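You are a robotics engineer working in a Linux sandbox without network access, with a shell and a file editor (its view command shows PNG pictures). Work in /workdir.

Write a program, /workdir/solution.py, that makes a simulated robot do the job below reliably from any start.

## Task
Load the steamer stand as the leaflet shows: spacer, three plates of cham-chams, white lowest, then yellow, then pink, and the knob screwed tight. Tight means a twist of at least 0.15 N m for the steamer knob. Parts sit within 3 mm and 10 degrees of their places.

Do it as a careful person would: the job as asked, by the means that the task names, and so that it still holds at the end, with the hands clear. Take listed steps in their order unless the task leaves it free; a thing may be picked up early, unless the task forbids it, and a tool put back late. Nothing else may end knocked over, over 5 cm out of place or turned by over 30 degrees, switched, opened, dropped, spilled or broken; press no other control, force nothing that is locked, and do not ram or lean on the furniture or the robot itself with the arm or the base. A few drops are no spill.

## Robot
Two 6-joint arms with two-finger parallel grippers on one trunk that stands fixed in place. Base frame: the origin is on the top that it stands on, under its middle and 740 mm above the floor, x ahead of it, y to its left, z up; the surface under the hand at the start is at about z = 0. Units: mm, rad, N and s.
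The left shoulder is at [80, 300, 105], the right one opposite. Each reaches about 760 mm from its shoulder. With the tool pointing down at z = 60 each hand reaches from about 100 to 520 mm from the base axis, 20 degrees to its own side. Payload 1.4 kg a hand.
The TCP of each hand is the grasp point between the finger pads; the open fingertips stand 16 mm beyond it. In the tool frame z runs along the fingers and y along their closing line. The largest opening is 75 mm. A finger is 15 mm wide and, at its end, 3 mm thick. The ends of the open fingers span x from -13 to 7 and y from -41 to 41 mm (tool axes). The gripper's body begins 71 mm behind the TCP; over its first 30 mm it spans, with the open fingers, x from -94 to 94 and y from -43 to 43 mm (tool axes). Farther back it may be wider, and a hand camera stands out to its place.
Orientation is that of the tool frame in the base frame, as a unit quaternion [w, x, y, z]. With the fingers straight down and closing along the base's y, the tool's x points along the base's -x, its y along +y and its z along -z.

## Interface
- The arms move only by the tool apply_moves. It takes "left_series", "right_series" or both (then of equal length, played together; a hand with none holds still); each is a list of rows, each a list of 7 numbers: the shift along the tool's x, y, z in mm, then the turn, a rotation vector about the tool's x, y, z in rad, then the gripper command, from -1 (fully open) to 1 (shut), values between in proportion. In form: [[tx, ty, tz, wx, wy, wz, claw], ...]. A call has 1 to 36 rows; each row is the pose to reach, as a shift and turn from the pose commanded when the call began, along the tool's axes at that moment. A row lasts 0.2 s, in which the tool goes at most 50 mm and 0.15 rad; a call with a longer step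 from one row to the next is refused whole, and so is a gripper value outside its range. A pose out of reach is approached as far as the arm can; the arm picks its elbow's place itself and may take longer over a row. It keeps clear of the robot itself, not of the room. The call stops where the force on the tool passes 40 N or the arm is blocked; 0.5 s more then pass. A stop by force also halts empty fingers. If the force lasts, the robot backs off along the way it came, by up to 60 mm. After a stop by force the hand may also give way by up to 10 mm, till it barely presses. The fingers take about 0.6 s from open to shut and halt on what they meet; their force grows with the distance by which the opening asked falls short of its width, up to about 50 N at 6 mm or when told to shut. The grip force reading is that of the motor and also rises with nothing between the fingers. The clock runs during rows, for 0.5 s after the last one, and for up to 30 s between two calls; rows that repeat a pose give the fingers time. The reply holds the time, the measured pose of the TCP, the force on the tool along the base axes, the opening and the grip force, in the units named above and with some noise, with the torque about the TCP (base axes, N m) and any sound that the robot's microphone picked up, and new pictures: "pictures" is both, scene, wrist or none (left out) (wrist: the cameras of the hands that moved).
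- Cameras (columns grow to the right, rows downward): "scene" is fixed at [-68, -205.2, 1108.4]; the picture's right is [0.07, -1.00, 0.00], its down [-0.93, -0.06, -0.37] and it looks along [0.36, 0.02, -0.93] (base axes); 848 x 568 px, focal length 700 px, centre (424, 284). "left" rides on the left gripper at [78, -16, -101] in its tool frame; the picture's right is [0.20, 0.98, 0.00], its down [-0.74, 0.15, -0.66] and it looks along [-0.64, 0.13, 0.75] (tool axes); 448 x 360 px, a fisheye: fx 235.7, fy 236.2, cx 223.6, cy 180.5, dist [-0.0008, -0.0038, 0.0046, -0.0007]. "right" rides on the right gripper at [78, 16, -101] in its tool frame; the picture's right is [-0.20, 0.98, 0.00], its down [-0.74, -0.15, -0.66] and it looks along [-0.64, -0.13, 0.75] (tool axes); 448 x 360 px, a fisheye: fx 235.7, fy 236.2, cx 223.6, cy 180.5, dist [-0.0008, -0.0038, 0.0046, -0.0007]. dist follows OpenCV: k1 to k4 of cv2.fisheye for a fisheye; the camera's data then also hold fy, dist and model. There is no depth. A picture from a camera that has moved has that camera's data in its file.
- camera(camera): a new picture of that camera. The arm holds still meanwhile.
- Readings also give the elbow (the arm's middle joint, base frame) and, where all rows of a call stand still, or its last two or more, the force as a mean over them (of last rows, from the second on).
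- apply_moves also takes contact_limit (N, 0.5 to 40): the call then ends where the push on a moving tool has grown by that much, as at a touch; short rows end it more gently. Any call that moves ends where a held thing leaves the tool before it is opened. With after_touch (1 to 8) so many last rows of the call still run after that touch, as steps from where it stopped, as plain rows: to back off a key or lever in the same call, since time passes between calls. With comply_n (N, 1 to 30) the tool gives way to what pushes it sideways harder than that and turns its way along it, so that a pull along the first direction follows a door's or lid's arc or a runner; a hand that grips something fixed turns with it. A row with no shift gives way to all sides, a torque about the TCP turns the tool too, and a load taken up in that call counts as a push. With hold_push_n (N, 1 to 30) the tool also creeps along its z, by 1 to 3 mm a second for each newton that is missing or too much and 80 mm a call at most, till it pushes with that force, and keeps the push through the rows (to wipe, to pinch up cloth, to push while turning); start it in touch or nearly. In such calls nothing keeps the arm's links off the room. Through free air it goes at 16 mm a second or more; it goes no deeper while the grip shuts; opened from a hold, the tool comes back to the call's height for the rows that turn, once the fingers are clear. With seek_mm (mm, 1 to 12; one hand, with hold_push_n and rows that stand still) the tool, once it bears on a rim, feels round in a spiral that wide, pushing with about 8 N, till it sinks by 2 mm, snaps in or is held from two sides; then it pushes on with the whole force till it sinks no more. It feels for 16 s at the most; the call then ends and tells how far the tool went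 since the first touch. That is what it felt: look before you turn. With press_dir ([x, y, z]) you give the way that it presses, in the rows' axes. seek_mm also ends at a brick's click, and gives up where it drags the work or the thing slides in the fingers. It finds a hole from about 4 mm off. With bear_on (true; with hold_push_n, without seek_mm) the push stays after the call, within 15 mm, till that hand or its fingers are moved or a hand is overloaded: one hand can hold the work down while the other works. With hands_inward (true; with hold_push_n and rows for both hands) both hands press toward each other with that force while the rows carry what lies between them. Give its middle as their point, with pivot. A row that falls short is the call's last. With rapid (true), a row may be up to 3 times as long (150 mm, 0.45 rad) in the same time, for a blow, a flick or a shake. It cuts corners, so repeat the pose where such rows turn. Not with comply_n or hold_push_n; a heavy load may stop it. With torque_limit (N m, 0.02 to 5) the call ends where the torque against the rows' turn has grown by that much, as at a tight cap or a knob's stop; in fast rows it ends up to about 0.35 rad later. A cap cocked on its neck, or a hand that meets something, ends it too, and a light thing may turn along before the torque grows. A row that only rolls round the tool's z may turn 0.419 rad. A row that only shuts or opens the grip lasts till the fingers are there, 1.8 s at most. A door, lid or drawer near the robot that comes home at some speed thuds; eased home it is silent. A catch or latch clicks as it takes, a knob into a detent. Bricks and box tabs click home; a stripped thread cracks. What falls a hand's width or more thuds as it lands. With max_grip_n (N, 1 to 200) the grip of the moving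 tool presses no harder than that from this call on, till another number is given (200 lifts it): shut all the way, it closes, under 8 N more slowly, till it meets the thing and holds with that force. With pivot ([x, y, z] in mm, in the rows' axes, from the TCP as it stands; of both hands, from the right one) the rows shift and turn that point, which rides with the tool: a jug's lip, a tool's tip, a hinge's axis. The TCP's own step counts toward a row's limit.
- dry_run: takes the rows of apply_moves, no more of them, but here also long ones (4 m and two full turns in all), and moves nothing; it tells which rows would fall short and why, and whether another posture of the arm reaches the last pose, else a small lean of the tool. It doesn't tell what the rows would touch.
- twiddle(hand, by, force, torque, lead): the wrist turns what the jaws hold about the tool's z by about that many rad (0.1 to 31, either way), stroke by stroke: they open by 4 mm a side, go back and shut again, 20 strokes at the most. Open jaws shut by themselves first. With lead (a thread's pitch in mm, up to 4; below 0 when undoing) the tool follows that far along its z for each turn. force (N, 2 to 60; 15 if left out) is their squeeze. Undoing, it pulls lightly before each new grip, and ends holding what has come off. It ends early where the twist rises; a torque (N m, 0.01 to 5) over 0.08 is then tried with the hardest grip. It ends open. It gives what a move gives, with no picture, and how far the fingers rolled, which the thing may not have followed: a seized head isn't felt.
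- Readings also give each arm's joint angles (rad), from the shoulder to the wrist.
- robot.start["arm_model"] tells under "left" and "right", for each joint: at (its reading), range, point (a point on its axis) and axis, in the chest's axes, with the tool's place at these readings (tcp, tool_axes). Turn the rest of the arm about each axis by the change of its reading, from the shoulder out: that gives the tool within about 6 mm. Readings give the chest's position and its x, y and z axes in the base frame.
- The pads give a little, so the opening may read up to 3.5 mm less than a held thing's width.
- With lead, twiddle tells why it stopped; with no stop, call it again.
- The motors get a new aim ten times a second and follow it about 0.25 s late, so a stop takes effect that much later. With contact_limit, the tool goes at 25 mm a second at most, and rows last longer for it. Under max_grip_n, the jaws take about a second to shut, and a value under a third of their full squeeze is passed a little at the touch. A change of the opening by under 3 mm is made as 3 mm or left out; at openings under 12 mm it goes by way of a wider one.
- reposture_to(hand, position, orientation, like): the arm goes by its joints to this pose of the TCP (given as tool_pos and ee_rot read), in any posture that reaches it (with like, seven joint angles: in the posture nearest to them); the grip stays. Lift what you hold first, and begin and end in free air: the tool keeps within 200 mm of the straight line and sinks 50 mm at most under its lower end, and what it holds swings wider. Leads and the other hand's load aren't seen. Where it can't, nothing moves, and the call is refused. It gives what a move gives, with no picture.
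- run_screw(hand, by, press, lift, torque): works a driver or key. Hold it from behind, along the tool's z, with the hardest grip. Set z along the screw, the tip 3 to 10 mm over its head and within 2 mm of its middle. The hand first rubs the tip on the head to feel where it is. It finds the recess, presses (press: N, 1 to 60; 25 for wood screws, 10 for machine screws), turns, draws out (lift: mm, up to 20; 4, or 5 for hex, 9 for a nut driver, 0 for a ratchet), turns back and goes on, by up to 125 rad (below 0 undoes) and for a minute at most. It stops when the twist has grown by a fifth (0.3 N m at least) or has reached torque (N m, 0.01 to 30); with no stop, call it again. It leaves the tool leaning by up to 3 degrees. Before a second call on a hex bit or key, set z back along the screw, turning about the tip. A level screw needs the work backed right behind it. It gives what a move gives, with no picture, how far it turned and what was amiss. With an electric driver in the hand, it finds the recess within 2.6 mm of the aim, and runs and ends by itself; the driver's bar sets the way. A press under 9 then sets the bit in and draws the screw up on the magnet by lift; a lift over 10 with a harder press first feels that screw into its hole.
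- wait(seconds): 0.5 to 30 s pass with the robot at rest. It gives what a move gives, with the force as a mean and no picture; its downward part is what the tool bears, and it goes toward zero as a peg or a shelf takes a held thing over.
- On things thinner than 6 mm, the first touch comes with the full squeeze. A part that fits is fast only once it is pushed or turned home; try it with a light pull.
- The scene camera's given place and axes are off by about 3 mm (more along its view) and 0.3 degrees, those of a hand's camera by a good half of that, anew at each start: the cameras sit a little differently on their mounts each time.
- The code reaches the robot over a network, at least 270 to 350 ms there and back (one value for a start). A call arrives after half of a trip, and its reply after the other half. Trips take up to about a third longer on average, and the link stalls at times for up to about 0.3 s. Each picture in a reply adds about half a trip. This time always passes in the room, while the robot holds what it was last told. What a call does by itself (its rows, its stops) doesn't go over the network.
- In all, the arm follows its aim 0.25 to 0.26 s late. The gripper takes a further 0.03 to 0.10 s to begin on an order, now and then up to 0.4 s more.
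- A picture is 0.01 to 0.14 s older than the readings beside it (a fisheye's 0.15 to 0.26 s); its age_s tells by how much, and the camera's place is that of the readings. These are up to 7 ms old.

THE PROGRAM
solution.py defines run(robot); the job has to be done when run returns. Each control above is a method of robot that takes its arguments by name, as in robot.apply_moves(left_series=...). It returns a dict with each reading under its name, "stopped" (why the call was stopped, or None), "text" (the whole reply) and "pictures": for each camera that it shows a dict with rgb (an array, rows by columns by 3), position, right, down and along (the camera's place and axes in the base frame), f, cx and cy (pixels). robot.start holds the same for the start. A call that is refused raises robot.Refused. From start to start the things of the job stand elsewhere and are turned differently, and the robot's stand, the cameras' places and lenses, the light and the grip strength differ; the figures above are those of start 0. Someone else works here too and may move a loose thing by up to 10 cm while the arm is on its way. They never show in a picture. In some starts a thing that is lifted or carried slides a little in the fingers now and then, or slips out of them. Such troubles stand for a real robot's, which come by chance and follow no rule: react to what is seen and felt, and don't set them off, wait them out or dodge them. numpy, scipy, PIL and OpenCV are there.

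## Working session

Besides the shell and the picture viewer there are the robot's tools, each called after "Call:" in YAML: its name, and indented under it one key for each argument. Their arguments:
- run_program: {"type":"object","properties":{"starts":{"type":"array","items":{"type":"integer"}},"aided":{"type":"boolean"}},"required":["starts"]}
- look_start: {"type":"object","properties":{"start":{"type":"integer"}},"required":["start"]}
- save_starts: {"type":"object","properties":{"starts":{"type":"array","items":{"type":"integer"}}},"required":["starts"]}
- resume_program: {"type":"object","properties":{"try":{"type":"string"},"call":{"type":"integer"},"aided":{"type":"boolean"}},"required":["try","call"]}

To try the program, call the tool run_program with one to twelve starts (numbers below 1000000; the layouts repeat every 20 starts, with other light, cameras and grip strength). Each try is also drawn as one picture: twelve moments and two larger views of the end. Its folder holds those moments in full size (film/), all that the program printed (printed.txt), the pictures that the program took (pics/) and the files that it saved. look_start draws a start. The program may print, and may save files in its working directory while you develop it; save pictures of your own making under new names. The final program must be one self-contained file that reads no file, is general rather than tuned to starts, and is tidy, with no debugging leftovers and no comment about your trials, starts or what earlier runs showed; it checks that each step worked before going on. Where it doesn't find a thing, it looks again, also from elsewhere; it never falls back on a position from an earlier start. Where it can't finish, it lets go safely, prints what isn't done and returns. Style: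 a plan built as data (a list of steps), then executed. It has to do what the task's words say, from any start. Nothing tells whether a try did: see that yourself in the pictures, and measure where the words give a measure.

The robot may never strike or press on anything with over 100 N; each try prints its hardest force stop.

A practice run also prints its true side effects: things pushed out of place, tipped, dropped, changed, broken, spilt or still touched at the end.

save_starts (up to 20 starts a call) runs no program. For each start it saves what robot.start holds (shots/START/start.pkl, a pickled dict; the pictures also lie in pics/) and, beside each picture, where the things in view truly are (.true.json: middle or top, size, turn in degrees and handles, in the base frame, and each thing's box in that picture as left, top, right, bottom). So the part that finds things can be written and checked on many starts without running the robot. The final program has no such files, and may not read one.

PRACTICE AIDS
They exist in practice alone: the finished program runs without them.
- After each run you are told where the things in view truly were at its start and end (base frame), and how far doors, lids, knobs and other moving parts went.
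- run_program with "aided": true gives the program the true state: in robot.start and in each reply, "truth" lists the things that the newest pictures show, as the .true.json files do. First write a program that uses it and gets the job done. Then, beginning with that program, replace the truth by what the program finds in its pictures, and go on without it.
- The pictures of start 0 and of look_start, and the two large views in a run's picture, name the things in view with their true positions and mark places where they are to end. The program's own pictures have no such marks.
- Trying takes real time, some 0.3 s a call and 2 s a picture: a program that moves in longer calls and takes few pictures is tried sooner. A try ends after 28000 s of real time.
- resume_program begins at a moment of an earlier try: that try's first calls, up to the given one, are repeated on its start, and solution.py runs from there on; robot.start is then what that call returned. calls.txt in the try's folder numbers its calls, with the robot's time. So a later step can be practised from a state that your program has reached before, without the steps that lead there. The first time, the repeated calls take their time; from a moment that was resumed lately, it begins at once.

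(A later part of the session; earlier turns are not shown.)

```bash
cd /workdir/dev; cat src/d_view.py src/e_parts.py
```

```text
# ---------------------------------------------------------------- pictures

FINGER = np.array([(8, -1, 17), (-8, -1, 17), (8, 4, 17), (9, 7, -5), (9, 30, -50), (9, 0, -55),
                   (-90, 1, -48), (-90, 30, -48)], float)


def blur(image, sigma):
    return cv2.GaussianBlur(image, (0, 0), sigma)


class View:
    """A picture from a hand's camera, and where it was taken from."""

    def __init__(self, picture, arm):
        self.lens, self.arm, self.state = picture, arm, arm.state
        self.rgb = picture["rgb"].astype("float32")
        self.soft = blur(self.rgb, 0.6)
        self.logs = np.log(self.soft + 10)
        smooth = np.log(blur(self.rgb, 1.0) + 6)
        self.green = smooth[..., 1] - np.maximum(smooth[..., 0], (smooth[..., 0] + smooth[..., 2]) / 2)
        self.tints = np.dstack([self.logs[..., 1], 2 * self.green])
        self.warm = np.where(self.soft[..., 0] < 248, self.logs @ np.float32([3, -1, -2]), -1.2)
        bright = np.log(self.rgb.mean(2) + 8)
        self.specks = blur(bright, 1.8) - blur(bright, 0.8)
        self.rough = np.hypot(*np.gradient(blur(bright, 0.8)))
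        self.seen = {}
        self.update()
        self.free = self.past_the_robot(arm.opening)
        greens = self.green[(self.free > 0) & (self.green > 0.22)]
        self.table = np.clip((self.green - 0.42 * (np.median(greens) if greens.size else 0.4)) / 0.1 + 0.5, 0, 1)

    def update(self):
        """Take up the newest calibration."""
        self.tool = chain(self.arm.foot, self.arm.joints(*self.state)[0])[0]
        self.T = self.tool @ self.arm.eye
        self.at = self.T[:3, 3]

    def place(self, thing):
        """Where this picture showed the thing; None if it didn't."""
        return self.T @ self.seen[thing] if thing in self.seen else None

    def past_the_robot(self, opening):
        """A mask of the pixels in which no part of the robot stands."""
        rows, columns = np.indices(self.green.shape)
        free = (np.hypot(columns - self.lens["cx"], rows - self.lens["cy"]) < 245).astype("uint8")
        parts = [(FINGER + (0, opening / 2, 0)) * (1, sign, 1) for sign in (1, -1)]
        parts.append(grid((-90, 9), (-opening / 2 - 32, opening / 2 + 32), (-46, -140)))
        share = np.linspace(0, 1, 8)[:, None, None, None]
        for part in parts:
            self.hide(free, carry(self.tool, (part[:, None] * share + part * (1 - share)).reshape(-1, 3)))
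        for foot in (*FOOT.values(), np.zeros(3)):
            self.hide(free, turned((42, 0), (42, 70), (42, 140)) + foot * (1, 1, 0))
        return cv2.erode(free, np.ones((5, 5), "uint8"), borderValue=0)

    def hide(self, mask, points):
        ahead = unit(points - self.at) @ self.T[:3, 2] > 0.1
        if ahead.sum() > 2:
            cv2.fillConvexPoly(mask, cv2.convexHull(np.round(self.project(points[ahead])).astype("int32")), 0)

    def without(self, things, before=None):
        """The same view with the things masked out, or only those parts that may hide the point `before`."""
        view = copy.copy(self)
        view.free = self.free.copy()
        for part in (part for thing in things for part in thing.parts()):
            middle = part.mean(0)
            if before is None or part[:, 2].min() > before[2] or (
                    part[:, 2].max() > before[2] and gap(middle, self.at) < gap(before, self.at)):
                self.hide(view.free, part + 1.5 * unit(part - middle))
        return view

    def unmasked(self):
        view = copy.copy(self)
        view.free = np.ones_like(self.free)
        return view

    def bend(self, angle):
        k, square = self.lens["dist"], angle**2
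        return 1 + square * (k[0] + square * (k[1] + square * (k[2] + square * k[3])))

    def project(self, points):
        X, lens = (points - self.at) @ self.T[:3, :3], self.lens
        out = np.hypot(X[..., 0], X[..., 1]) + 1e-9
        angle = np.minimum(np.arctan2(out, X[..., 2]), 1.5)
        return (lens["cx"], lens["cy"]) + X[..., :2] * (angle * self.bend(angle) / out)[..., None] * (lens["f"], lens["fy"])

    def rays(self, uv):
        lens = self.lens
        offset = (uv - (lens["cx"], lens["cy"])) / (lens["f"], lens["fy"])
        angle = norm(offset, axis=-1, keepdims=True)
        angle = angle / self.bend(angle)
        return np.concatenate([unit(offset) * np.sin(angle), np.cos(angle)], -1) @ self.T[:3, :3].T

    def on_level(self, uv, height):
        rays = self.rays(uv)
        return self.at + rays * (height - self.at[2]) / np.minimum(rays[..., 2:], -1e-3)

    def pick(self, image, uv, order=1):
        if image.ndim == 3:
            return np.stack([self.pick(image[..., k], uv, order) for k in range(image.shape[2])], -1)
        return ndimage.map_coordinates(image, [uv[..., 1], uv[..., 0]], order=order, mode="nearest")

    def shows(self, uv):
        return self.pick(self.free, uv, 0) > 0

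    def overhead(self, points, steepest=25):
        """The pixels of points on the table, and which of them show from at least that many degrees above."""
        uv = self.project(points)
        return uv, self.shows(uv) & (unit(self.at - points)[..., 2] > math.sin(rad(steepest)))

    def across(self, points, along, outward):
        """The pixels of points on a contour, and its normals in the picture."""
        uv = self.project(points)
        normal = unit((self.project(points + 0.1 * along) - uv)[:, ::-1] * (1, -1))
        return uv, normal * np.sign(((self.project(points + 0.1 * outward) - uv) * normal).sum(1))[:, None]

    def edges(self, image, uv, normal, width, sign):
        """The steepest rise (sign 1), fall (-1) or change of colour (0) within `width` px along each normal."""
        steps = np.arange(-width - 1, width + 1.1, 0.5)
        profile = self.pick(image, uv[:, None] + normal[:, None] * steps[:, None])
        slope = profile[:, 3:-1] - profile[:, 1:-3]
        slope = sign * slope if sign else (slope * unit(profile[:, -1:] - profile[:, :1])).sum(2)
        best, row = slope[:, 1:-1].argmax(1) + 1, np.arange(len(uv))
        a, b, c = (slope[row, best + k] for k in (-1, 0, 1))
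        found = uv + normal * (steps[best + 2] + 0.25 * np.clip((a - c) / np.minimum(a - 2 * b + c, -1e-9), -2, 2))[:, None]
        return found, b * ((b >= a) & (b >= c) & self.shows(found))

    def spots(self, uv, width):
        """The darkest speck within `width` px of each pixel."""
        steps = np.arange(-width, width + 0.01, 0.125)
        around = grid(steps, steps)
        depth = self.pick(self.specks, uv[:, None] + around, 3)
        best = around[depth.argmax(1)]
        return uv + best, depth.max(1) * (np.abs(best).max(1) < width - 0.1) * self.shows(uv)


class Fit:
    """A pose fitted to features, each a point of the thing that should lie on a line in the picture."""

    def __init__(self, T, features, view, widths, guess, stray, swell=0.3, noise=0.5):
        """features(view, T, width) gives named groups of (points, normals, pixels, 1 on an outline else 0).
        The fit starts at T. `stray` is how far the guess may be off, `swell` how far outlines may (px)."""
        firmness, swell = np.diag(np.r_[stray, swell]**-2.0), 0.0
        for width in widths:
            groups = features(view, T, width)
            X, normal, uv = (np.concatenate([group[k] for group in groups.values()]) for k in range(3))
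            names = np.concatenate([[name] * len(group[0]) for name, group in groups.items()])
            outer = np.concatenate([[group[3]] * len(group[0]) for group in groups.values()])
            for _ in range(4):
                near = nudged(T, np.eye(7, 6, -1) * 1e-4)
                misses = ((view.project(carry(near, X)) - uv) * normal).sum(-1)
                miss, J = misses[0] + swell * outer, np.c_[(misses[1:] - misses[0]).T * 1e4, outer]
                weight = 1 / (1 + (miss / max(0.5, width / 4))**2) / noise**2
                spread = np.linalg.inv(J.T @ (weight[:, None] * J) + firmness)
                step = -spread @ (J.T @ (weight * miss) + firmness @ np.r_[off_guess(T, guess), swell])
                T, swell = nudged(T, step[:6]), swell + step[6]
        self.T, self.at, self.spread, self.plain = T, T[:3, 3], spread[:6, :6], False
        self.score = np.exp(-2 * miss**2).sum() - swell**2 * firmness[6, 6]
        self.met = {name: int((np.abs(miss[np.flatnonzero(names.astype(str) == name)]) < 0.8).sum()) for name in groups}

    def turn_within(self, angle):
        self.spread[5, 5] = angle**2
        return self


def off_guess(T, guess):
    """The shift and lean of T from the guess; its turn about its own axis is left to the features."""
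    return np.r_[T[:3, 3] - guess[:3, 3], np.cross(guess[:3, 2], T[:3, 2])]


def fourfold(points):
    return np.vstack([points @ spin(2, k * QUARTER).T for k in range(4)])


def level_edge(view, T, shape, image, width, sign, least, outline=0):
    """Features on an edge that runs level in the thing's own frame."""
    X, outward = shape
    uv, normal = view.across(carry(T, X), np.cross(UP, outward) @ T[:3, :3].T, outward @ T[:3, :3].T)
    found, strength = view.edges(image, uv, normal, width, sign)
    keep = strength > least
    return X[keep], normal[keep], found[keep], outline


def silhouette(view, T, cloud, count, image, width, least):
    """Features on the outline of a convex cloud."""
    X, uv, normal = outline(view, T, cloud, count)
    found, strength = view.edges(image, uv, normal, width, 0)
    keep = strength > least
    return X[keep], normal[keep], found[keep], 1


def loose(shift, height, lean, yaw=10.0):
    return np.array([shift, shift, height, lean, lean, yaw])


def outline(view, T, cloud, count):
    """Points on the silhouette of a convex cloud: in its own frame, as pixels, and the normals there."""
    uv = view.project(carry(T, cloud))
    ring = cv2.convexHull(uv.astype("float32"), returnPoints=False)[:, 0]
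    ring = np.r_[ring, ring[0]]
    sides = np.diff(uv[ring], axis=0)
    run = np.r_[0, np.cumsum(norm(sides, axis=1))]
    at = (np.arange(count) + 0.5) * run[-1] / count
    X = np.column_stack([np.interp(at, run, values) for values in cloud[ring].T])
    return X, view.project(carry(T, X)), unit(sides[np.searchsorted(run, at) - 1, ::-1] * (1, -1))


# ---------------------------------------------------------------- each kind of thing in a picture

DOTS = fourfold(grid(45.85 + 7.98 * np.arange(-2, 3), (-4.5, 4.5), [POCKET_FLOOR]))
WALLS = fourfold(grid((44, 50, 56, 62), (-16.5, -13.5, -10.5, 10.5, 13.5, 16.5), [7]))
BASE_FACE = (58.1, 8.0)
QUARTER_TURNS = rad(np.arange(-45, 45, 0.5))


def square(half, height, count, share):
    """Points along the middle `share` of a square's sides, and the way out from each."""
    return (fourfold(grid([half], np.linspace(-half, half, count) * share, [height])),
            fourfold(np.tile([1.0, 0, 0], (count, 1))))


def seek_disc(view, T, radius, height, doubt):
    """T shifted by up to `doubt` so that a disc lies on something that stands out from the green table."""
    steps = np.arange(-doubt, doubt + 1, 3)
    shifts = grid(steps, steps, np.arange(-2, 3) * doubt / 5)
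    X, outward = circle(radius, height, 60)
    X, outward = carry(T, X), outward @ T[:3, :3].T
    normal = view.across(X, np.cross(T[:3, 2], outward), outward)[1]
    uv = view.project(X + shifts[:, None])
    seen = view.shows(uv)
    step = np.clip(view.pick(view.green, uv + 2.5 * normal) - view.pick(view.green, uv - 2.5 * normal), -0.15, 0.15)
    return shifted(T, shifts[((step * seen).sum(1) / (seen.sum(1) + 10)).argmax()])


def disc_edge(view, T, radius, height, width):
    image, least = (view.logs[..., 2], 0.03) if width > 3 else (view.soft[..., 2], 2)
    return level_edge(view, T, circle(radius, height, 120), image, width, -1, least, 1)


def bore_edge(view, T, height, width):
    return level_edge(view, T, square(BORE_HALF, height, 5, 0.6), view.soft[..., 1], width, 1, 6)


def plate_rim(view, T, width):
    return {"rim": disc_edge(view, T, PLATE_RIM, PLATE_TOP, max(width, 2.5))}


def plate_features(view, T, width):
    found, depth = view.spots(view.project(carry(T, DOTS)), min(width, 2))
    keep = depth > 0.008
    dots = np.repeat(DOTS[keep], 2, 0), np.tile(np.eye(2), (keep.sum(), 1)), np.repeat(found[keep], 2, 0), 0
    return plate_rim(view, T, width) | {"dots": dots}


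def plate_turned(view, T):
    """T turned so that the pockets' walls fall on edges and the steam holes on specks, and how well the walls show."""
    turns = T @ upright((0, 0, 0), QUARTER_TURNS)
    uv = view.project(carry(turns, WALLS))
    walls = (view.pick(view.rough, uv) * view.shows(uv)).sum(1) / (view.shows(uv).sum(1) + 1) + 0.01
    contrast = walls / np.roll(walls, len(walls) // 2)
    uv = view.project(carry(turns, DOTS))[:, None] + grid(*[range(-3, 4)] * 2)[:, None]
    holes = (np.clip(view.pick(view.specks, uv), -0.05, 0.04) * view.shows(uv)).mean(2).max(1)
    best = (holes + 0.03 * walls / walls.max()).argmax()
    return turns[best], contrast[best]


def fit_plate(view, guess, stray):
    """The fit tells the plate's turn only where its pockets show, and exactly only where its steam holes do.
    A wide search may end on the rim of a plate below, so a narrow one is made as well."""
    sought = seek_disc(view, guess, PLATE_RIM, PLATE_TOP, stray[0]) if stray[0] > 5 else guess
    rim = max((Fit(T, plate_rim, view, widths, guess, np.r_[stray[:5], 0.01])
               for T, widths in ((sought, (9, 5, 2.5)), (guess, (4, 2.5, 2.5)))), key=lambda fit: fit.score)
    if rim.met["rim"] < 30:
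        return None
    rim.T, contrast = plate_turned(view, rim.T)
    fit = Fit(rim.T, plate_features, view, (2, 1.5, 1.25), guess, np.r_[stray[:5], 1])
    uv = view.project(carry(fit.T, DOTS))
    depth = (view.pick(view.specks, uv) * view.shows(uv)).sum() / (view.shows(uv).sum() + 1)
    if fit.met["rim"] < 30 or fit.met["dots"] < 16 or depth < 0.035:
        fit = rim.turn_within(0.08 if contrast > 1.8 else 10)
    fit.plain = (contrast > 2.3 and fit.met["rim"] >= 85) or (depth > 0.05 and fit.met["rim"] >= 50)
    return fit


def rod_line(view, T, width):
    """Features for the rod's axis above the spacer: where three of its edges show best, however it is turned."""
    side = np.cross(T[:3, 2], unit((view.at - T[:3, 3]) * (1, 1, 0)))
    share, offsets = np.linspace(0, 1, 36), np.arange(-width - 7, width + 7.01, 0.125)
    X = np.interp(share, (0, 1), (SPACER_SEAT + SPACER_HEIGHT + 9, ROD_TOP - 3))[:, None] * UP
    uv = view.project(carry(T, X)[:, None] + offsets[:, None] * side)
    seen = view.shows(uv).all(1)
    strip = ndimage.uniform_filter1d(view.pick(view.logs, uv), 3, axis=0)
    slope = norm(np.gradient(ndimage.gaussian_filter1d(strip, 2, axis=1), axis=1), axis=2) * 8
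    slope = np.sqrt(slope + 0.01) * seen[:, None]
    ends = grid(*[np.arange(-width, width + 0.01, 0.25)] * 2)
    shifts = ends[:, :1] * (1 - share) + ends[:, 1:] * share
    index = np.round((shifts + width) * 8).astype(int)[..., None] + np.arange(113)
    profile = slope[np.arange(len(X))[:, None], index].mean(1)
    corners = np.round(56 + 44 * np.sin(QUARTER_TURNS[::4, None] + (-QUARTER, 0, QUARTER))).astype(int)
    apart = np.minimum(np.abs(corners[:, 1:2] - corners[:, ::2]).min(1) / 16, 1)
    left, middle, right = np.moveaxis(profile[:, corners], -1, 0)
    best = (left + right + 0.7 * apart * (middle - np.median(profile[:, 32:81], axis=1)[:, None])).max(1).argmax()
    keep = np.flatnonzero(seen & (seen.mean() > 0.5) & (np.abs(ends[best]).max() < width))[::3]
    uv, normal = view.across(carry(T, X[keep]) + shifts[best, keep, None] * side, T[:3, 2], side)
    return X[keep], normal, uv, 0


def stand_base(view, T, width):
    return {"rim": disc_edge(view, T, *BASE_FACE, width)}


def stand_features(view, T, width):
    return stand_base(view, T, 2.5) | {"rod": rod_line(view, T, width)}


def fit_stand(view, guess, stray):
    """The stand without plates."""
    stray = np.r_[stray[:5], 0.01]
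    rim = Fit(seek_disc(view, guess, *BASE_FACE, stray[0]), stand_base, view, (7, 4, 2.5), guess, stray, swell=0.5)
    if rim.met["rim"] < 45:
        return None
    fit = Fit(rim.T, stand_features, view, (np.clip(round(100 * stray[3]), 2, 5), 2), guess, stray, swell=0.5)
    rod = view.project(carry(fit.T, np.outer(np.linspace(50, ROD_TOP, 20), UP)))
    fit.plain = fit.met["rim"] >= 75 and fit.met["rod"] >= 6 and view.pick(view.table, rod)[view.shows(rod)].mean() < 0.6
    return fit.turn_within(10) if fit.met["rim"] >= 45 else None


def sideways(view, T, doubt, step):
    """Shifts of up to `doubt` across the line of sight."""
    steps = step * np.arange(-(doubt // step), doubt // step + 1)
    return grid(steps, steps) @ np.linalg.svd((T[:3, 3] - view.at)[None])[2][1:]


def spacer_features(view, T, width):
    top = level_edge(view, T, circle(SLEEVE_RADIUS, SPACER_HEIGHT, 28), view.soft, width, 0, 4, 1)
    return {"top": top, "bore": bore_edge(view, T, SPACER_HEIGHT, width),
            "side": silhouette(view, T, CLOUDS["spacer"], 24, view.logs, width, 0.04)}


def fit_spacer(view, guess, stray):
    """First the black square of its bore is sought, at every turn."""
    shifts = sideways(view, guess, min(1.5 * stray[:3].max(), 12), 0.7)
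    tries = shifted(guess @ upright((0, 0, 0), QUARTER_TURNS[::20, None]), shifts).reshape(-1, 4, 4)
    inner, outer = (view.pick(view.logs[..., 1], view.project(carry(tries, square(half, SPACER_HEIGHT, 4, share)[0])))
                    for half, share in ((2.8, 0.9), (5.8, 0.75)))
    T = tries[(np.quantile(outer, 0.3, axis=1) - inner.mean(1)).argmax()]
    fit = Fit(T, spacer_features, view, (2, 1.5, 1.5), guess, np.r_[stray[:5], 0.3])
    fit.plain = fit.met["bore"] >= 17 and fit.met["top"] >= 22
    return fit if fit.met["bore"] >= 10 and fit.met["bore"] + fit.met["top"] >= 22 else None


def knob_features(view, T, width):
    features = {}
    for part, other, count in (("knob", "neck", 40), ("neck", "knob", 24)):
        X, normal, found, _ = silhouette(view, T, CLOUDS[part], count, view.tints, width, 0.03)
        _, uv, outward = outline(view, T, CLOUDS[other], 30)
        keep = ((view.project(carry(T, X))[:, None] - uv) * outward).sum(2).max(1) > 1
        features[part] = X[keep], normal[keep], found[keep], 1
    return features


def fit_knob(view, guess, stray):
    """It is less green than the table, and darker than anything else."""
    fit = fit_outline(view, guess, np.r_[stray[:5], 0.01], "knob", knob_features, [0], [view.table, view.logs[..., 1]])
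    inner, around = (np.median(view.pick(view.logs[..., 1], scaled_outline(view, fit.T, "knob", share))) for share in (0.7, 2.2))
    fit.plain = fit.met["knob"] >= 18 and sum(fit.met.values()) >= 25 and inner < around + 0.25
    return fit.turn_within(10) if fit.met["knob"] + fit.met["neck"] >= 16 else None


def seek_outline(view, T, kind, doubt, turns, image):
    """T shifted by up to `doubt` and turned so that `image` rises outward all round the thing."""
    shifts, tries = sideways(view, T, doubt, norm(view.at - T[:3, 3]) / 130), []
    for turn in turns:
        turned_T = pose(T[:3, 3], spin(2, turn) @ T[:3, :3])
        X, _, normal = outline(view, turned_T, CLOUDS[kind], 28)
        uv = view.project(carry(turned_T, X) + shifts[:, None])
        step = view.pick(image, uv + 2 * normal) - view.pick(image, uv - 2 * normal)
        score = (np.tanh(step / 0.4) * view.shows(uv)).sum(1)
        tries.append((score.max(), shifted(turned_T, shifts[score.argmax()])))
    return max(tries, key=lambda scored: scored[0])[1]


def fit_outline(view, guess, stray, kind, features, turns, images):
    starts = [guess] + [seek_outline(view, guess, kind, 1.5 * stray[:3].max(), turns, image) for image in images]
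    return max((Fit(T, features, view, (3, 2, 1.5), guess, stray) for T in starts), key=lambda fit: fit.score)


def sweet_features(view, T, width):
    return {"outline": silhouette(view, T, CLOUDS["sweet"], 48, view.soft, width, 4)}


def fit_sweet(view, guess, stray):
    """It is redder than the table and the board, and of a warmer hue than the steel."""
    turns = rad(np.arange(-90, 90, 15) if stray[5] > 0.5 else (-12, 0, 12) if stray[5] > 0.25 else [0])
    fit = fit_outline(view, guess, stray, "sweet", sweet_features, turns, [-view.logs[..., 0], -view.warm])
    fit.share = fit.met["outline"] / max(view.shows(outline(view, fit.T, CLOUDS["sweet"], 48)[1]).sum(), 25)
    fit.plain = fit.met["outline"] >= 35
    return fit if fit.share >= 0.55 else None


def fit_on_plate(view, guess, stray, plate):
    """Unlike an empty pocket, a cham-cham is smooth, and warmer than the steel round it."""
    fit = fit_sweet(view, guess, stray)
    if not fit or fit.met["outline"] < 24:
        return None
    inner = cv2.fillConvexPoly(0 * view.free, scaled_outline(view, fit.T, "sweet", 0.62).round().astype("int32"), 1) & view.free > 0
    steel = view.pick(view.warm, view.project(carry(plate, circle(PLATE_RIM - 10, PLATE_TOP, 24)[0])))
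    smooth = inner.any() and np.quantile(view.specks[inner], 0.99) < 0.055
    return fit if smooth and np.median(view.warm[inner]) > np.quantile(steel, 0.2) + 0.3 else None


def scaled_outline(view, T, kind, share):
    uv = outline(view, T, CLOUDS[kind], 24)[1]
    return uv.mean(0) + share * (uv - uv.mean(0))


def hue_of(view, T):
    """How yellow and how pink a cham-cham looks."""
    return np.median(view.pick(view.logs, scaled_outline(view, T, "sweet", 0.6)) @ [[0, 1], [1, -2], [-1, 1]], axis=0)


def colour_of(hues):
    yellow, pink = np.median(hues, axis=0)
    return "yellow" if yellow > 0.14 else "pink" if pink > 0.09 else "white"


FITS = {"plate": fit_plate, "stand": fit_stand, "spacer": fit_spacer, "knob": fit_knob, "sweet": fit_sweet}
```

```bash
cd /workdir/dev; cat d1.py dbg.py off.py t71.py; nproc; free -g
```

```text
import sys,functools,builtins,io,traceback
RESUME=None; STOP=None
LOG=open('log.txt','w')
def log(*a): builtins.print(*a,file=LOG,flush=True)
JOB=[]
def print(*a):
    builtins.print(*a); log('!!',JOB and stamp(JOB[0]),*a)
    if JOB: save(JOB[0],'fail%d.pkl'%JOB[0].room.arms[0].robot.n)
class Counting:
    def __init__(s,r,n=0): s.r=r; s.n=n; s.start=r.start; s.Refused=r.Refused; s.time=0
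    def __getattr__(s,k):
        f=getattr(s.r,k)
        def g(**kw):
            s.n+=1; r=f(**kw); s.time=r.get('time',0)
            if r.get('stopped') or any(w in r['text'] for w in('sound','heard','out of reach')): log('   [%d]'%s.n,*[x[:260] for x in extra(r)])
            return r
        return g
def near_truth(a,thing,p=None):
    p=thing.at if p is None else p; c=[t for t in a.reply.get('truth',[]) if (t['name'] in KIND or 'cham' in t['name']) and from_truth(t).kind==thing.kind and from_truth(t).colour==thing.colour]
    if not c: return ''
    t=min(c,key=lambda t:norm(from_truth(t).at-p)); return 'TRUE %s y%d t%d'%(from_truth(t).at,t['yaw'],t.get('tilt',0))
def describe(m):
    T=m.goal@m.grasp; P=m.thing.T@m.grasp; f=lambda T:'h%.0f t%.0f b%.0f'%(np.degrees(wrap(math.atan2(-T[0,1],T[1,1])-bearing(m.arm,T[:3,3]))),np.degrees(math.asin(-T[2,0])),np.degrees(math.asin(T[2,1])))
    return '%s %s%s at %s %s %s -> %s %s w%d cost %.1f%s'%(m.arm.side,m.thing,' askew'*bool(m.thing.askew),m.thing.at.round(),(m.thing.votes-m.thing.votes.max()).round() if m.thing.kind=='sweet' else '',f(P),m.goal[:3,3].round(),f(T),m.width,m.cost,' RELAY'*m.relay)
def hook(cls,name,before=None,after=None):
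    f=getattr(cls,name)
    @functools.wraps(f)
    def g(s,*a,**k):
        x=before and before(s,*a); r=f(s,*a,**k); after and after(s,x,r,*a); return r
    setattr(cls,name,g)
def stamp(s): r=s.room.arms[0].robot; return '[%d v%d t%d]'%(r.n,len(VIEWS),r.time)
hook(Hands,'take',lambda s,m:log(stamp(s),'take',describe(m)),lambda s,x,r,m:log('   opening',m.arm.opening,m.arm.reply[m.arm.side+'_gripper_force']))
hook(Hands,'inspect',lambda s,a:a.hold.copy(),lambda s,h,r,a:log('   v%d in hand'%(len(VIEWS)-1),(difference(a.hold,h)*[1,1,1,57,57,57]).round(1),a.opening,'est',(a.T@a.hold)[:3,3].round(),near_truth(a,a.held)))
hook(Hands,'come_down',None,lambda s,x,r,a,T:log('   down',r.round(1)))
hook(Hands,'put_aside',None,lambda s,x,r,m:log('   v%d put'%(len(VIEWS)-1),m.thing.at.round(1),m.thing.votes.round(),near_truth(m.arm,m.thing)))
hook(Job,'sight_stack',None,lambda s,x,r,a:log(stamp(s),'stack',s.stand.at.round(1),'y%.0f'%np.degrees(yaw_of(s.stand.T)),near_truth(a,s.room.top or s.stand)))
_h=Job.height
def _height(a): z=_h(a); log('   height %.1f yaw %.0f'%(z,np.degrees(yaw_of(a.T@a.hold)))); return z
Job.height=staticmethod(_height)
def _seats(s,x,r,v):
    P=[(t,s.room.top) for t in s.room.stacked('sweet') if t in v.seen]; o=[]
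    for t,top in P:
        X=inverse(top.seat)@t.seats[-1]; k=gap(POCKETS[:,:3,3],X[:3,3]).argmin(); D=inverse(POCKETS[k])@X; o.append('k%d(%.1f %.1f y%.0f)'%(k,*D[:2,3],np.degrees(wrap(yaw_of(D),math.pi))))
    if o and any(sys._getframe(k).f_code.co_name=='find_again' or sys._getframe(4).f_code.co_name=='fill' for k in (5,6,7)): log('   v%d'%(len(VIEWS)-1),'y%.1f'%np.degrees(yaw_of(s.room.top.T)),*o)
hook(Eyes,'follow_in_pockets',None,_seats)
def _look2(s,x,v,a):
    if sys._getframe(2).f_code.co_name=='screw': k=s.room.one('knob'); log('   v%d knob %.1f stand'%(len(VIEWS)-1,k.seat[2,3]),s.room.one('stand').at.round(1),'y%.1f'%np.degrees(yaw_of(s.room.top.T)),'hand',a.T[:3,3].round(1),s.room.top in v.seen,near_truth(a,s.room.top))
hook(Eyes,'look',None,_look2)
hook(Planner,'strokes',None,lambda s,x,r,k:log('   strokes',r[0].side,'tilt %.0f'%np.degrees(math.asin(-r[1][2,0])),np.degrees(r[2:]).round()))
def save(job,name):
    R=job.room.arms[0].robot; keep_=[(a,a.reply,getattr(a,'cut_short',None)) for a in job.room.arms]; views=getattr(job,'views',[]); job.views=[]
    for a in job.room.arms: a.robot=None; a.reply={k:v for k,v in a.reply.items() if k!='pictures'}; a.cut_short=None
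    try:
        with open(name,'wb') as f: Saver(f).dump(job)
    finally:
        job.views=views
        for a,r,c in keep_: a.robot,a.reply,a.cut_short=R,r,c
def pocket_truth(job):
    for r in VIEWS[-1:]:
        T=r['truth'] or []; P=[t for t in T if 'plate' in t['name'] and gap(t['centre'],job.stand.at)<30]
        if P:
            p=max(P,key=lambda t:t['centre'][2]); F=inverse(from_truth(p).T)
            for t in T:
                if 'cham' in t['name'] and gap(t['centre'],p['centre'])<90 and t['centre'][2]>p['centre'][2]-20:
                    X=F@from_truth(t).T; k=gap(POCKETS[:,:3,3],X[:3,3]).argmin(); D=inverse(POCKETS[k])@X; log('   pocket',k,D[:3,3].round(1),'y%.0f t%d'%(np.degrees(wrap(yaw_of(D),math.pi)),t.get('tilt',0)))
def run(robot):
    robot=Counting(robot); first=0
    if RESUME:
        folder,first,robot.n=RESUME; job=Loader(open('/workdir/runs/%s/state%d.pkl'%(folder,first),'rb')).load()
        for a in job.room.arms: a.robot=robot
        for t in job.room.things: t.seats=getattr(t,'seats',[])
        job.room.found_at=getattr(job.room,'found_at',[t.at for t in job.room.things])
    else:
        room=Room(); room.arms=[Arm(robot,side,room) for side in FOOT]; job=Job(room,Eyes(room))
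    JOB.append(job)
    for a in job.room.arms: a.barred=getattr(a,'barred',[])
    try:
        for k,step in list(enumerate(PLAN))[first:STOP]:
            log('==',k,stamp(job),step.what); save(job,'state%d.pkl'%k); perform(job,step)
            if step.action is Job.fill: pocket_truth(job)
        log('== end',stamp(job),'cpu',round(time.process_time())); save(job,'state%d.pkl'%(k+1))
    except Stuck as e: print('STUCK',e)
    except Exception: print(traceback.format_exc()[-900:])
    finally: dump()
import pickle,time
np.set_printoptions(suppress=True,precision=2,linewidth=200)
VIEWS=[]; TAG=['']
def keep(v,tag,**kw):
    a=v.arm; VIEWS.append(dict(tag=tag,pic=v.lens,side=a.side,state=v.state,opening=a.opening,errors=a.errors.copy(),told_eye=a.told_eye,truth=a.reply.get('truth'),first=a.first_motors,time=a.reply['time'],
        held=a.held and (a.held.kind,a.held.colour,a.hold),things=[(t.kind,t.colour,t.T.copy(),t.seat) for t in a.room.things],**kw)); return v
_look=Arm.look
def _keeping(self):
    import sys; f=sys._getframe(1); names=[]
    while f and len(names)<2:
        if f.f_code.co_name not in ('look','look_from','tour','sweep','<lambda>','<listcomp>'): names.append(f.f_code.co_name)
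        f=f.f_back
    return keep(_look(self),TAG[0] or '/'.join(names))
Arm.look=_keeping
def dump(): pickle.dump(VIEWS,open('views.pkl','wb'))
def extra(r): return [x for x in r['text'].split('\n') if not x.startswith(('left_','right_','chest','time','left joints','right joints','truth','pictures'))]
def say(a,tag,T=None):
    r=a.reply; print('%-10s'%tag,'t%.0f'%r['time'],'at',a.T[:3,3],'' if T is None else difference(a.T,T)*[1,1,1,57,57,57],'F',r.get(a.side+'_mean force',r[a.side+'_wrist_force']),'Tz',r[a.side+'_ft_torque'][2],'op',a.opening,r[a.side+'_gripper_force'],*extra(r))
KIND={'steamer stand':('stand',84),'spacer sleeve':('spacer',12),'steamer plate':('plate',20),'steamer knob':('knob',16)}
def from_truth(t):
    k,h=KIND.get(t['name'],('sweet',0)); return Thing(k,upright(np.array(t['centre'])-h*UP,rad(t['yaw'])),t['name'].split()[0] if k=='sweet' else None)
def truth(a,name,near=None):
    return [(t['centre'],t['yaw'],t.get('tilt')) for t in a.reply.get('truth',[]) if name in t['name'] and (near is None or gap(t['centre'],near)<70)]
class Saver(pickle.Pickler):
    def persistent_id(s,o): return o.__name__ if isinstance(o,type) and globals().get(o.__name__) is o and o.__module__==Room.__module__ else None
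class Loader(pickle.Unpickler):
    def persistent_load(s,n): return globals()[n]
# offline helpers: rebuild views from a views.pkl
exec(open('/workdir/dev/core.py').read()); exec(open('/workdir/dev/dbg.py').read())
class FakeArm(Arm):
    def __init__(s,r,errors=None):
        s.side=r['side']; s.errors=(r['errors'] if errors is None else errors).copy(); s.told_eye=r['told_eye']; s.opening=r['opening']; s._state=r['state']; s.held=None; s.first_motors=r.get('first')
    @property
    def state(s): return s._state
def records(run): return pickle.load(open('/workdir/runs/%s/views.pkl'%run,'rb'))
def load(run,final=True,only=None):
    V=records(run); E={r['side']:r['errors'] for r in V}; out=[]
    for i,r in enumerate(V):
        if only is not None and i not in only: out.append(None); continue
        v=View(r['pic'],FakeArm(r,E[r['side']] if final else None)); v.rec=r; v.tag=r['tag']; out.append(v)
    return out
def replay(run):
    V=records(run); room=Room(); A={}
    for r in V:
        if r['side'] not in A: A[r['side']]=FakeArm(r,USUAL)
    room.arms=list(A.values()); eyes=Eyes(room)
    def views():
        for r in V:
            a=A[r['side']]; a._state=r['state']; a.opening=r['opening']; v=View(r['pic'],a); v.rec=r; v.tag=r['tag']; yield v
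    return room,eyes,views()
def all_truth(V):
    T={}
    for r in V:
        for t in r['truth'] or []: T[(t['name'],tuple(t['centre']))]=t
    return list(T.values())
def crop(v,uv,h=32,k=6,g=.8,marks=(),label=''):
    x,y=np.round(uv).astype(int); im=cv2.copyMakeBorder(v.lens['rgb'],h+200,h+200,h+200,h+200,0)[y+200:y+200+2*h,x+200:x+200+2*h]
    im=cv2.resize((255*(im/255.)**g).astype('uint8'),None,fx=k,fy=k,interpolation=cv2.INTER_CUBIC)[...,::-1].copy()
    for P,c in marks:
        for p in P: cv2.circle(im,tuple(np.round((p-(x-h,y-h)+.5)*k*8).astype(int)),10,c,-1,cv2.LINE_AA,3)
    im=im[::-1,::-1].copy(); cv2.putText(im,label,(3,14),0,.45,(0,255,255),1); return im
def sheet(ims,cols,name='a'):
    ims=[cv2.resize(i,ims[0].shape[1::-1]) for i in ims]
    while len(ims)%cols: ims.append(0*ims[0])
    cv2.imwrite('/workdir/dev/v/%s.png'%name,np.vstack([np.hstack(ims[i:i+cols]) for i in range(0,len(ims),cols)]))
import sys
def compare(room,AT):
    out=[]
    for t in room.things:
        if t.kind=='board': out.append('board %s %.0f'%(t.at[:2].round(),np.degrees(yaw_of(t.T)))); continue
        m=[x for x in AT if (x['name'] in KIND or 'cham' in x['name']) and from_truth(x).kind==t.kind and from_truth(x).colour==t.colour and gap(x['centre'],t.at)<25]
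        if not m: out.append('%s@%s?'%(t,t.at[:2].round())); continue
        x=from_truth(m[0]); d=t.at-x.at; tilt=m[0].get('tilt',0); dy=np.degrees(wrap(yaw_of(t.T)-yaw_of(x.T),math.pi if t.kind=='sweet' else QUARTER))*(t.kind not in('knob','stand'))
        if norm(d)>2.5 or abs(dy)>4 or t.kind=='sweet' and (tilt%180 or t.askew or t.roll or not t.roll_is_sure):
            out.append('%s d%s y%.0f'%(t,d.round(),dy)+(' tilt%d %s'%(tilt,'askew' if t.askew else (t.votes-t.votes.max()).round()) if t.kind=='sweet' else ''))
    return out
def load_room(run):
    d=pickle.load(open('/workdir/runs/%s/room.pkl'%run,'rb')); room=Room(); room.heights,room.to_cards,room.left_wall=d['heights'],d['to_cards'],d['wall']
    for k,c,T,v in d['things']:
        t=Thing(k,T,c); t.votes=v; room.things.append(t)
    for t in room.things:
        if t.kind!='board': room.put(t,t.T)
    return room,d
def state(run,name):
    return Loader(open('/workdir/runs/%s/%s.pkl'%(run,name if isinstance(name,str) else 'state%d'%name),'rb')).load()
def hb(arm,T): return 'h%.0f t%.0f b%.0f'%(np.degrees(wrap(math.atan2(-T[0,1],T[1,1])-bearing(arm,T[:3,3]))),np.degrees(math.asin(-T[2,0])),np.degrees(math.asin(T[2,1])))
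def upgrade(job):
    job.eyes.anywhere=getattr(job.eyes,'anywhere',True)
    for t in job.room.things: t.plate=getattr(t,'plate',None); t.hues=getattr(t,'hues',[])
    for a in job.room.arms: a.barred=[]
    return job
exec(open('/workdir/dev/off.py').read())
ALL=pickle.load(open('alltruth.pkl','rb'))
for run in ('032_start21','032_start36'):
  for lay,name,p in ((1,'sleeve',(145,312)),(16,'sleeve',(130,242)),(16,'cham',(173,328)),(19,'sleeve',(156,203)),(19,'cham',(142,334)),(12,'cham',(159,229)),(19,'plate',(524,828)),(19,'plate',(133,482)),(16,'plate',(129,471)),(14,'plate',(212,255))):
    job=upgrade(state(run,1)); room=job.room; room.things=[from_truth(t) for t in ALL[lay] if t['name'] in KIND or 'cham-cham' in t['name']]; room.heights*=0; room.to_cards=room.to_cards*0+300; room.left_wall=950; room.found_at=[t.at for t in room.things]
    for t in room.things: room.put(t,t.T); t.votes[0]=50
    th=min(room.things,key=lambda t:gap(t.at,p)); a=room.arms[0]; a.opening=60; t0=time.time()
    c=job.planner.picks(a,th,GRASPS[th.kind]); m=job.planner.relay(th); s='%d %s %s n%d'%(lay,th,p,np.isfinite(c).sum())
    if m:
        s+=' %s %s w%d cost %.1f -> %s'%(m.arm.side,hb(m.arm,th.T@m.grasp),m.width,m.cost,m.goal[:2,3]); a=m.arm
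        for l,w in ((0,m.opening),(45,60)): s+=' own %.0f'%a.own_clearance(a.reach(backed_off(th.T@m.grasp,l))[None],hand_spheres(a.side,w))[0]
        a.motors=a.reach(pose((330,300*np.sign(FOOT[a.side][1]),230),hand_axes(0,.4)))-a.errors[ZERO]; g=a.reach(backed_off(th.T@m.grasp,45))
        try:
            s+=' in %d'%len(a.route(g)); a.motors=g-a.give(g,0)[0]; a.held,a.hold,a.opening=th,inverse(m.grasp),m.width
            s+=' out %d'%len(a.route(a.reach(backed_off(m.goal@m.grasp,47))))
        except Setback as e: s+=' '+str(e)
    print(s,'%.1fs'%(time.time()-t0))
2
               total        used        free      shared  buff/cache   available
Mem:               3           0           3           0           0           3
Swap:              0           0           0
```

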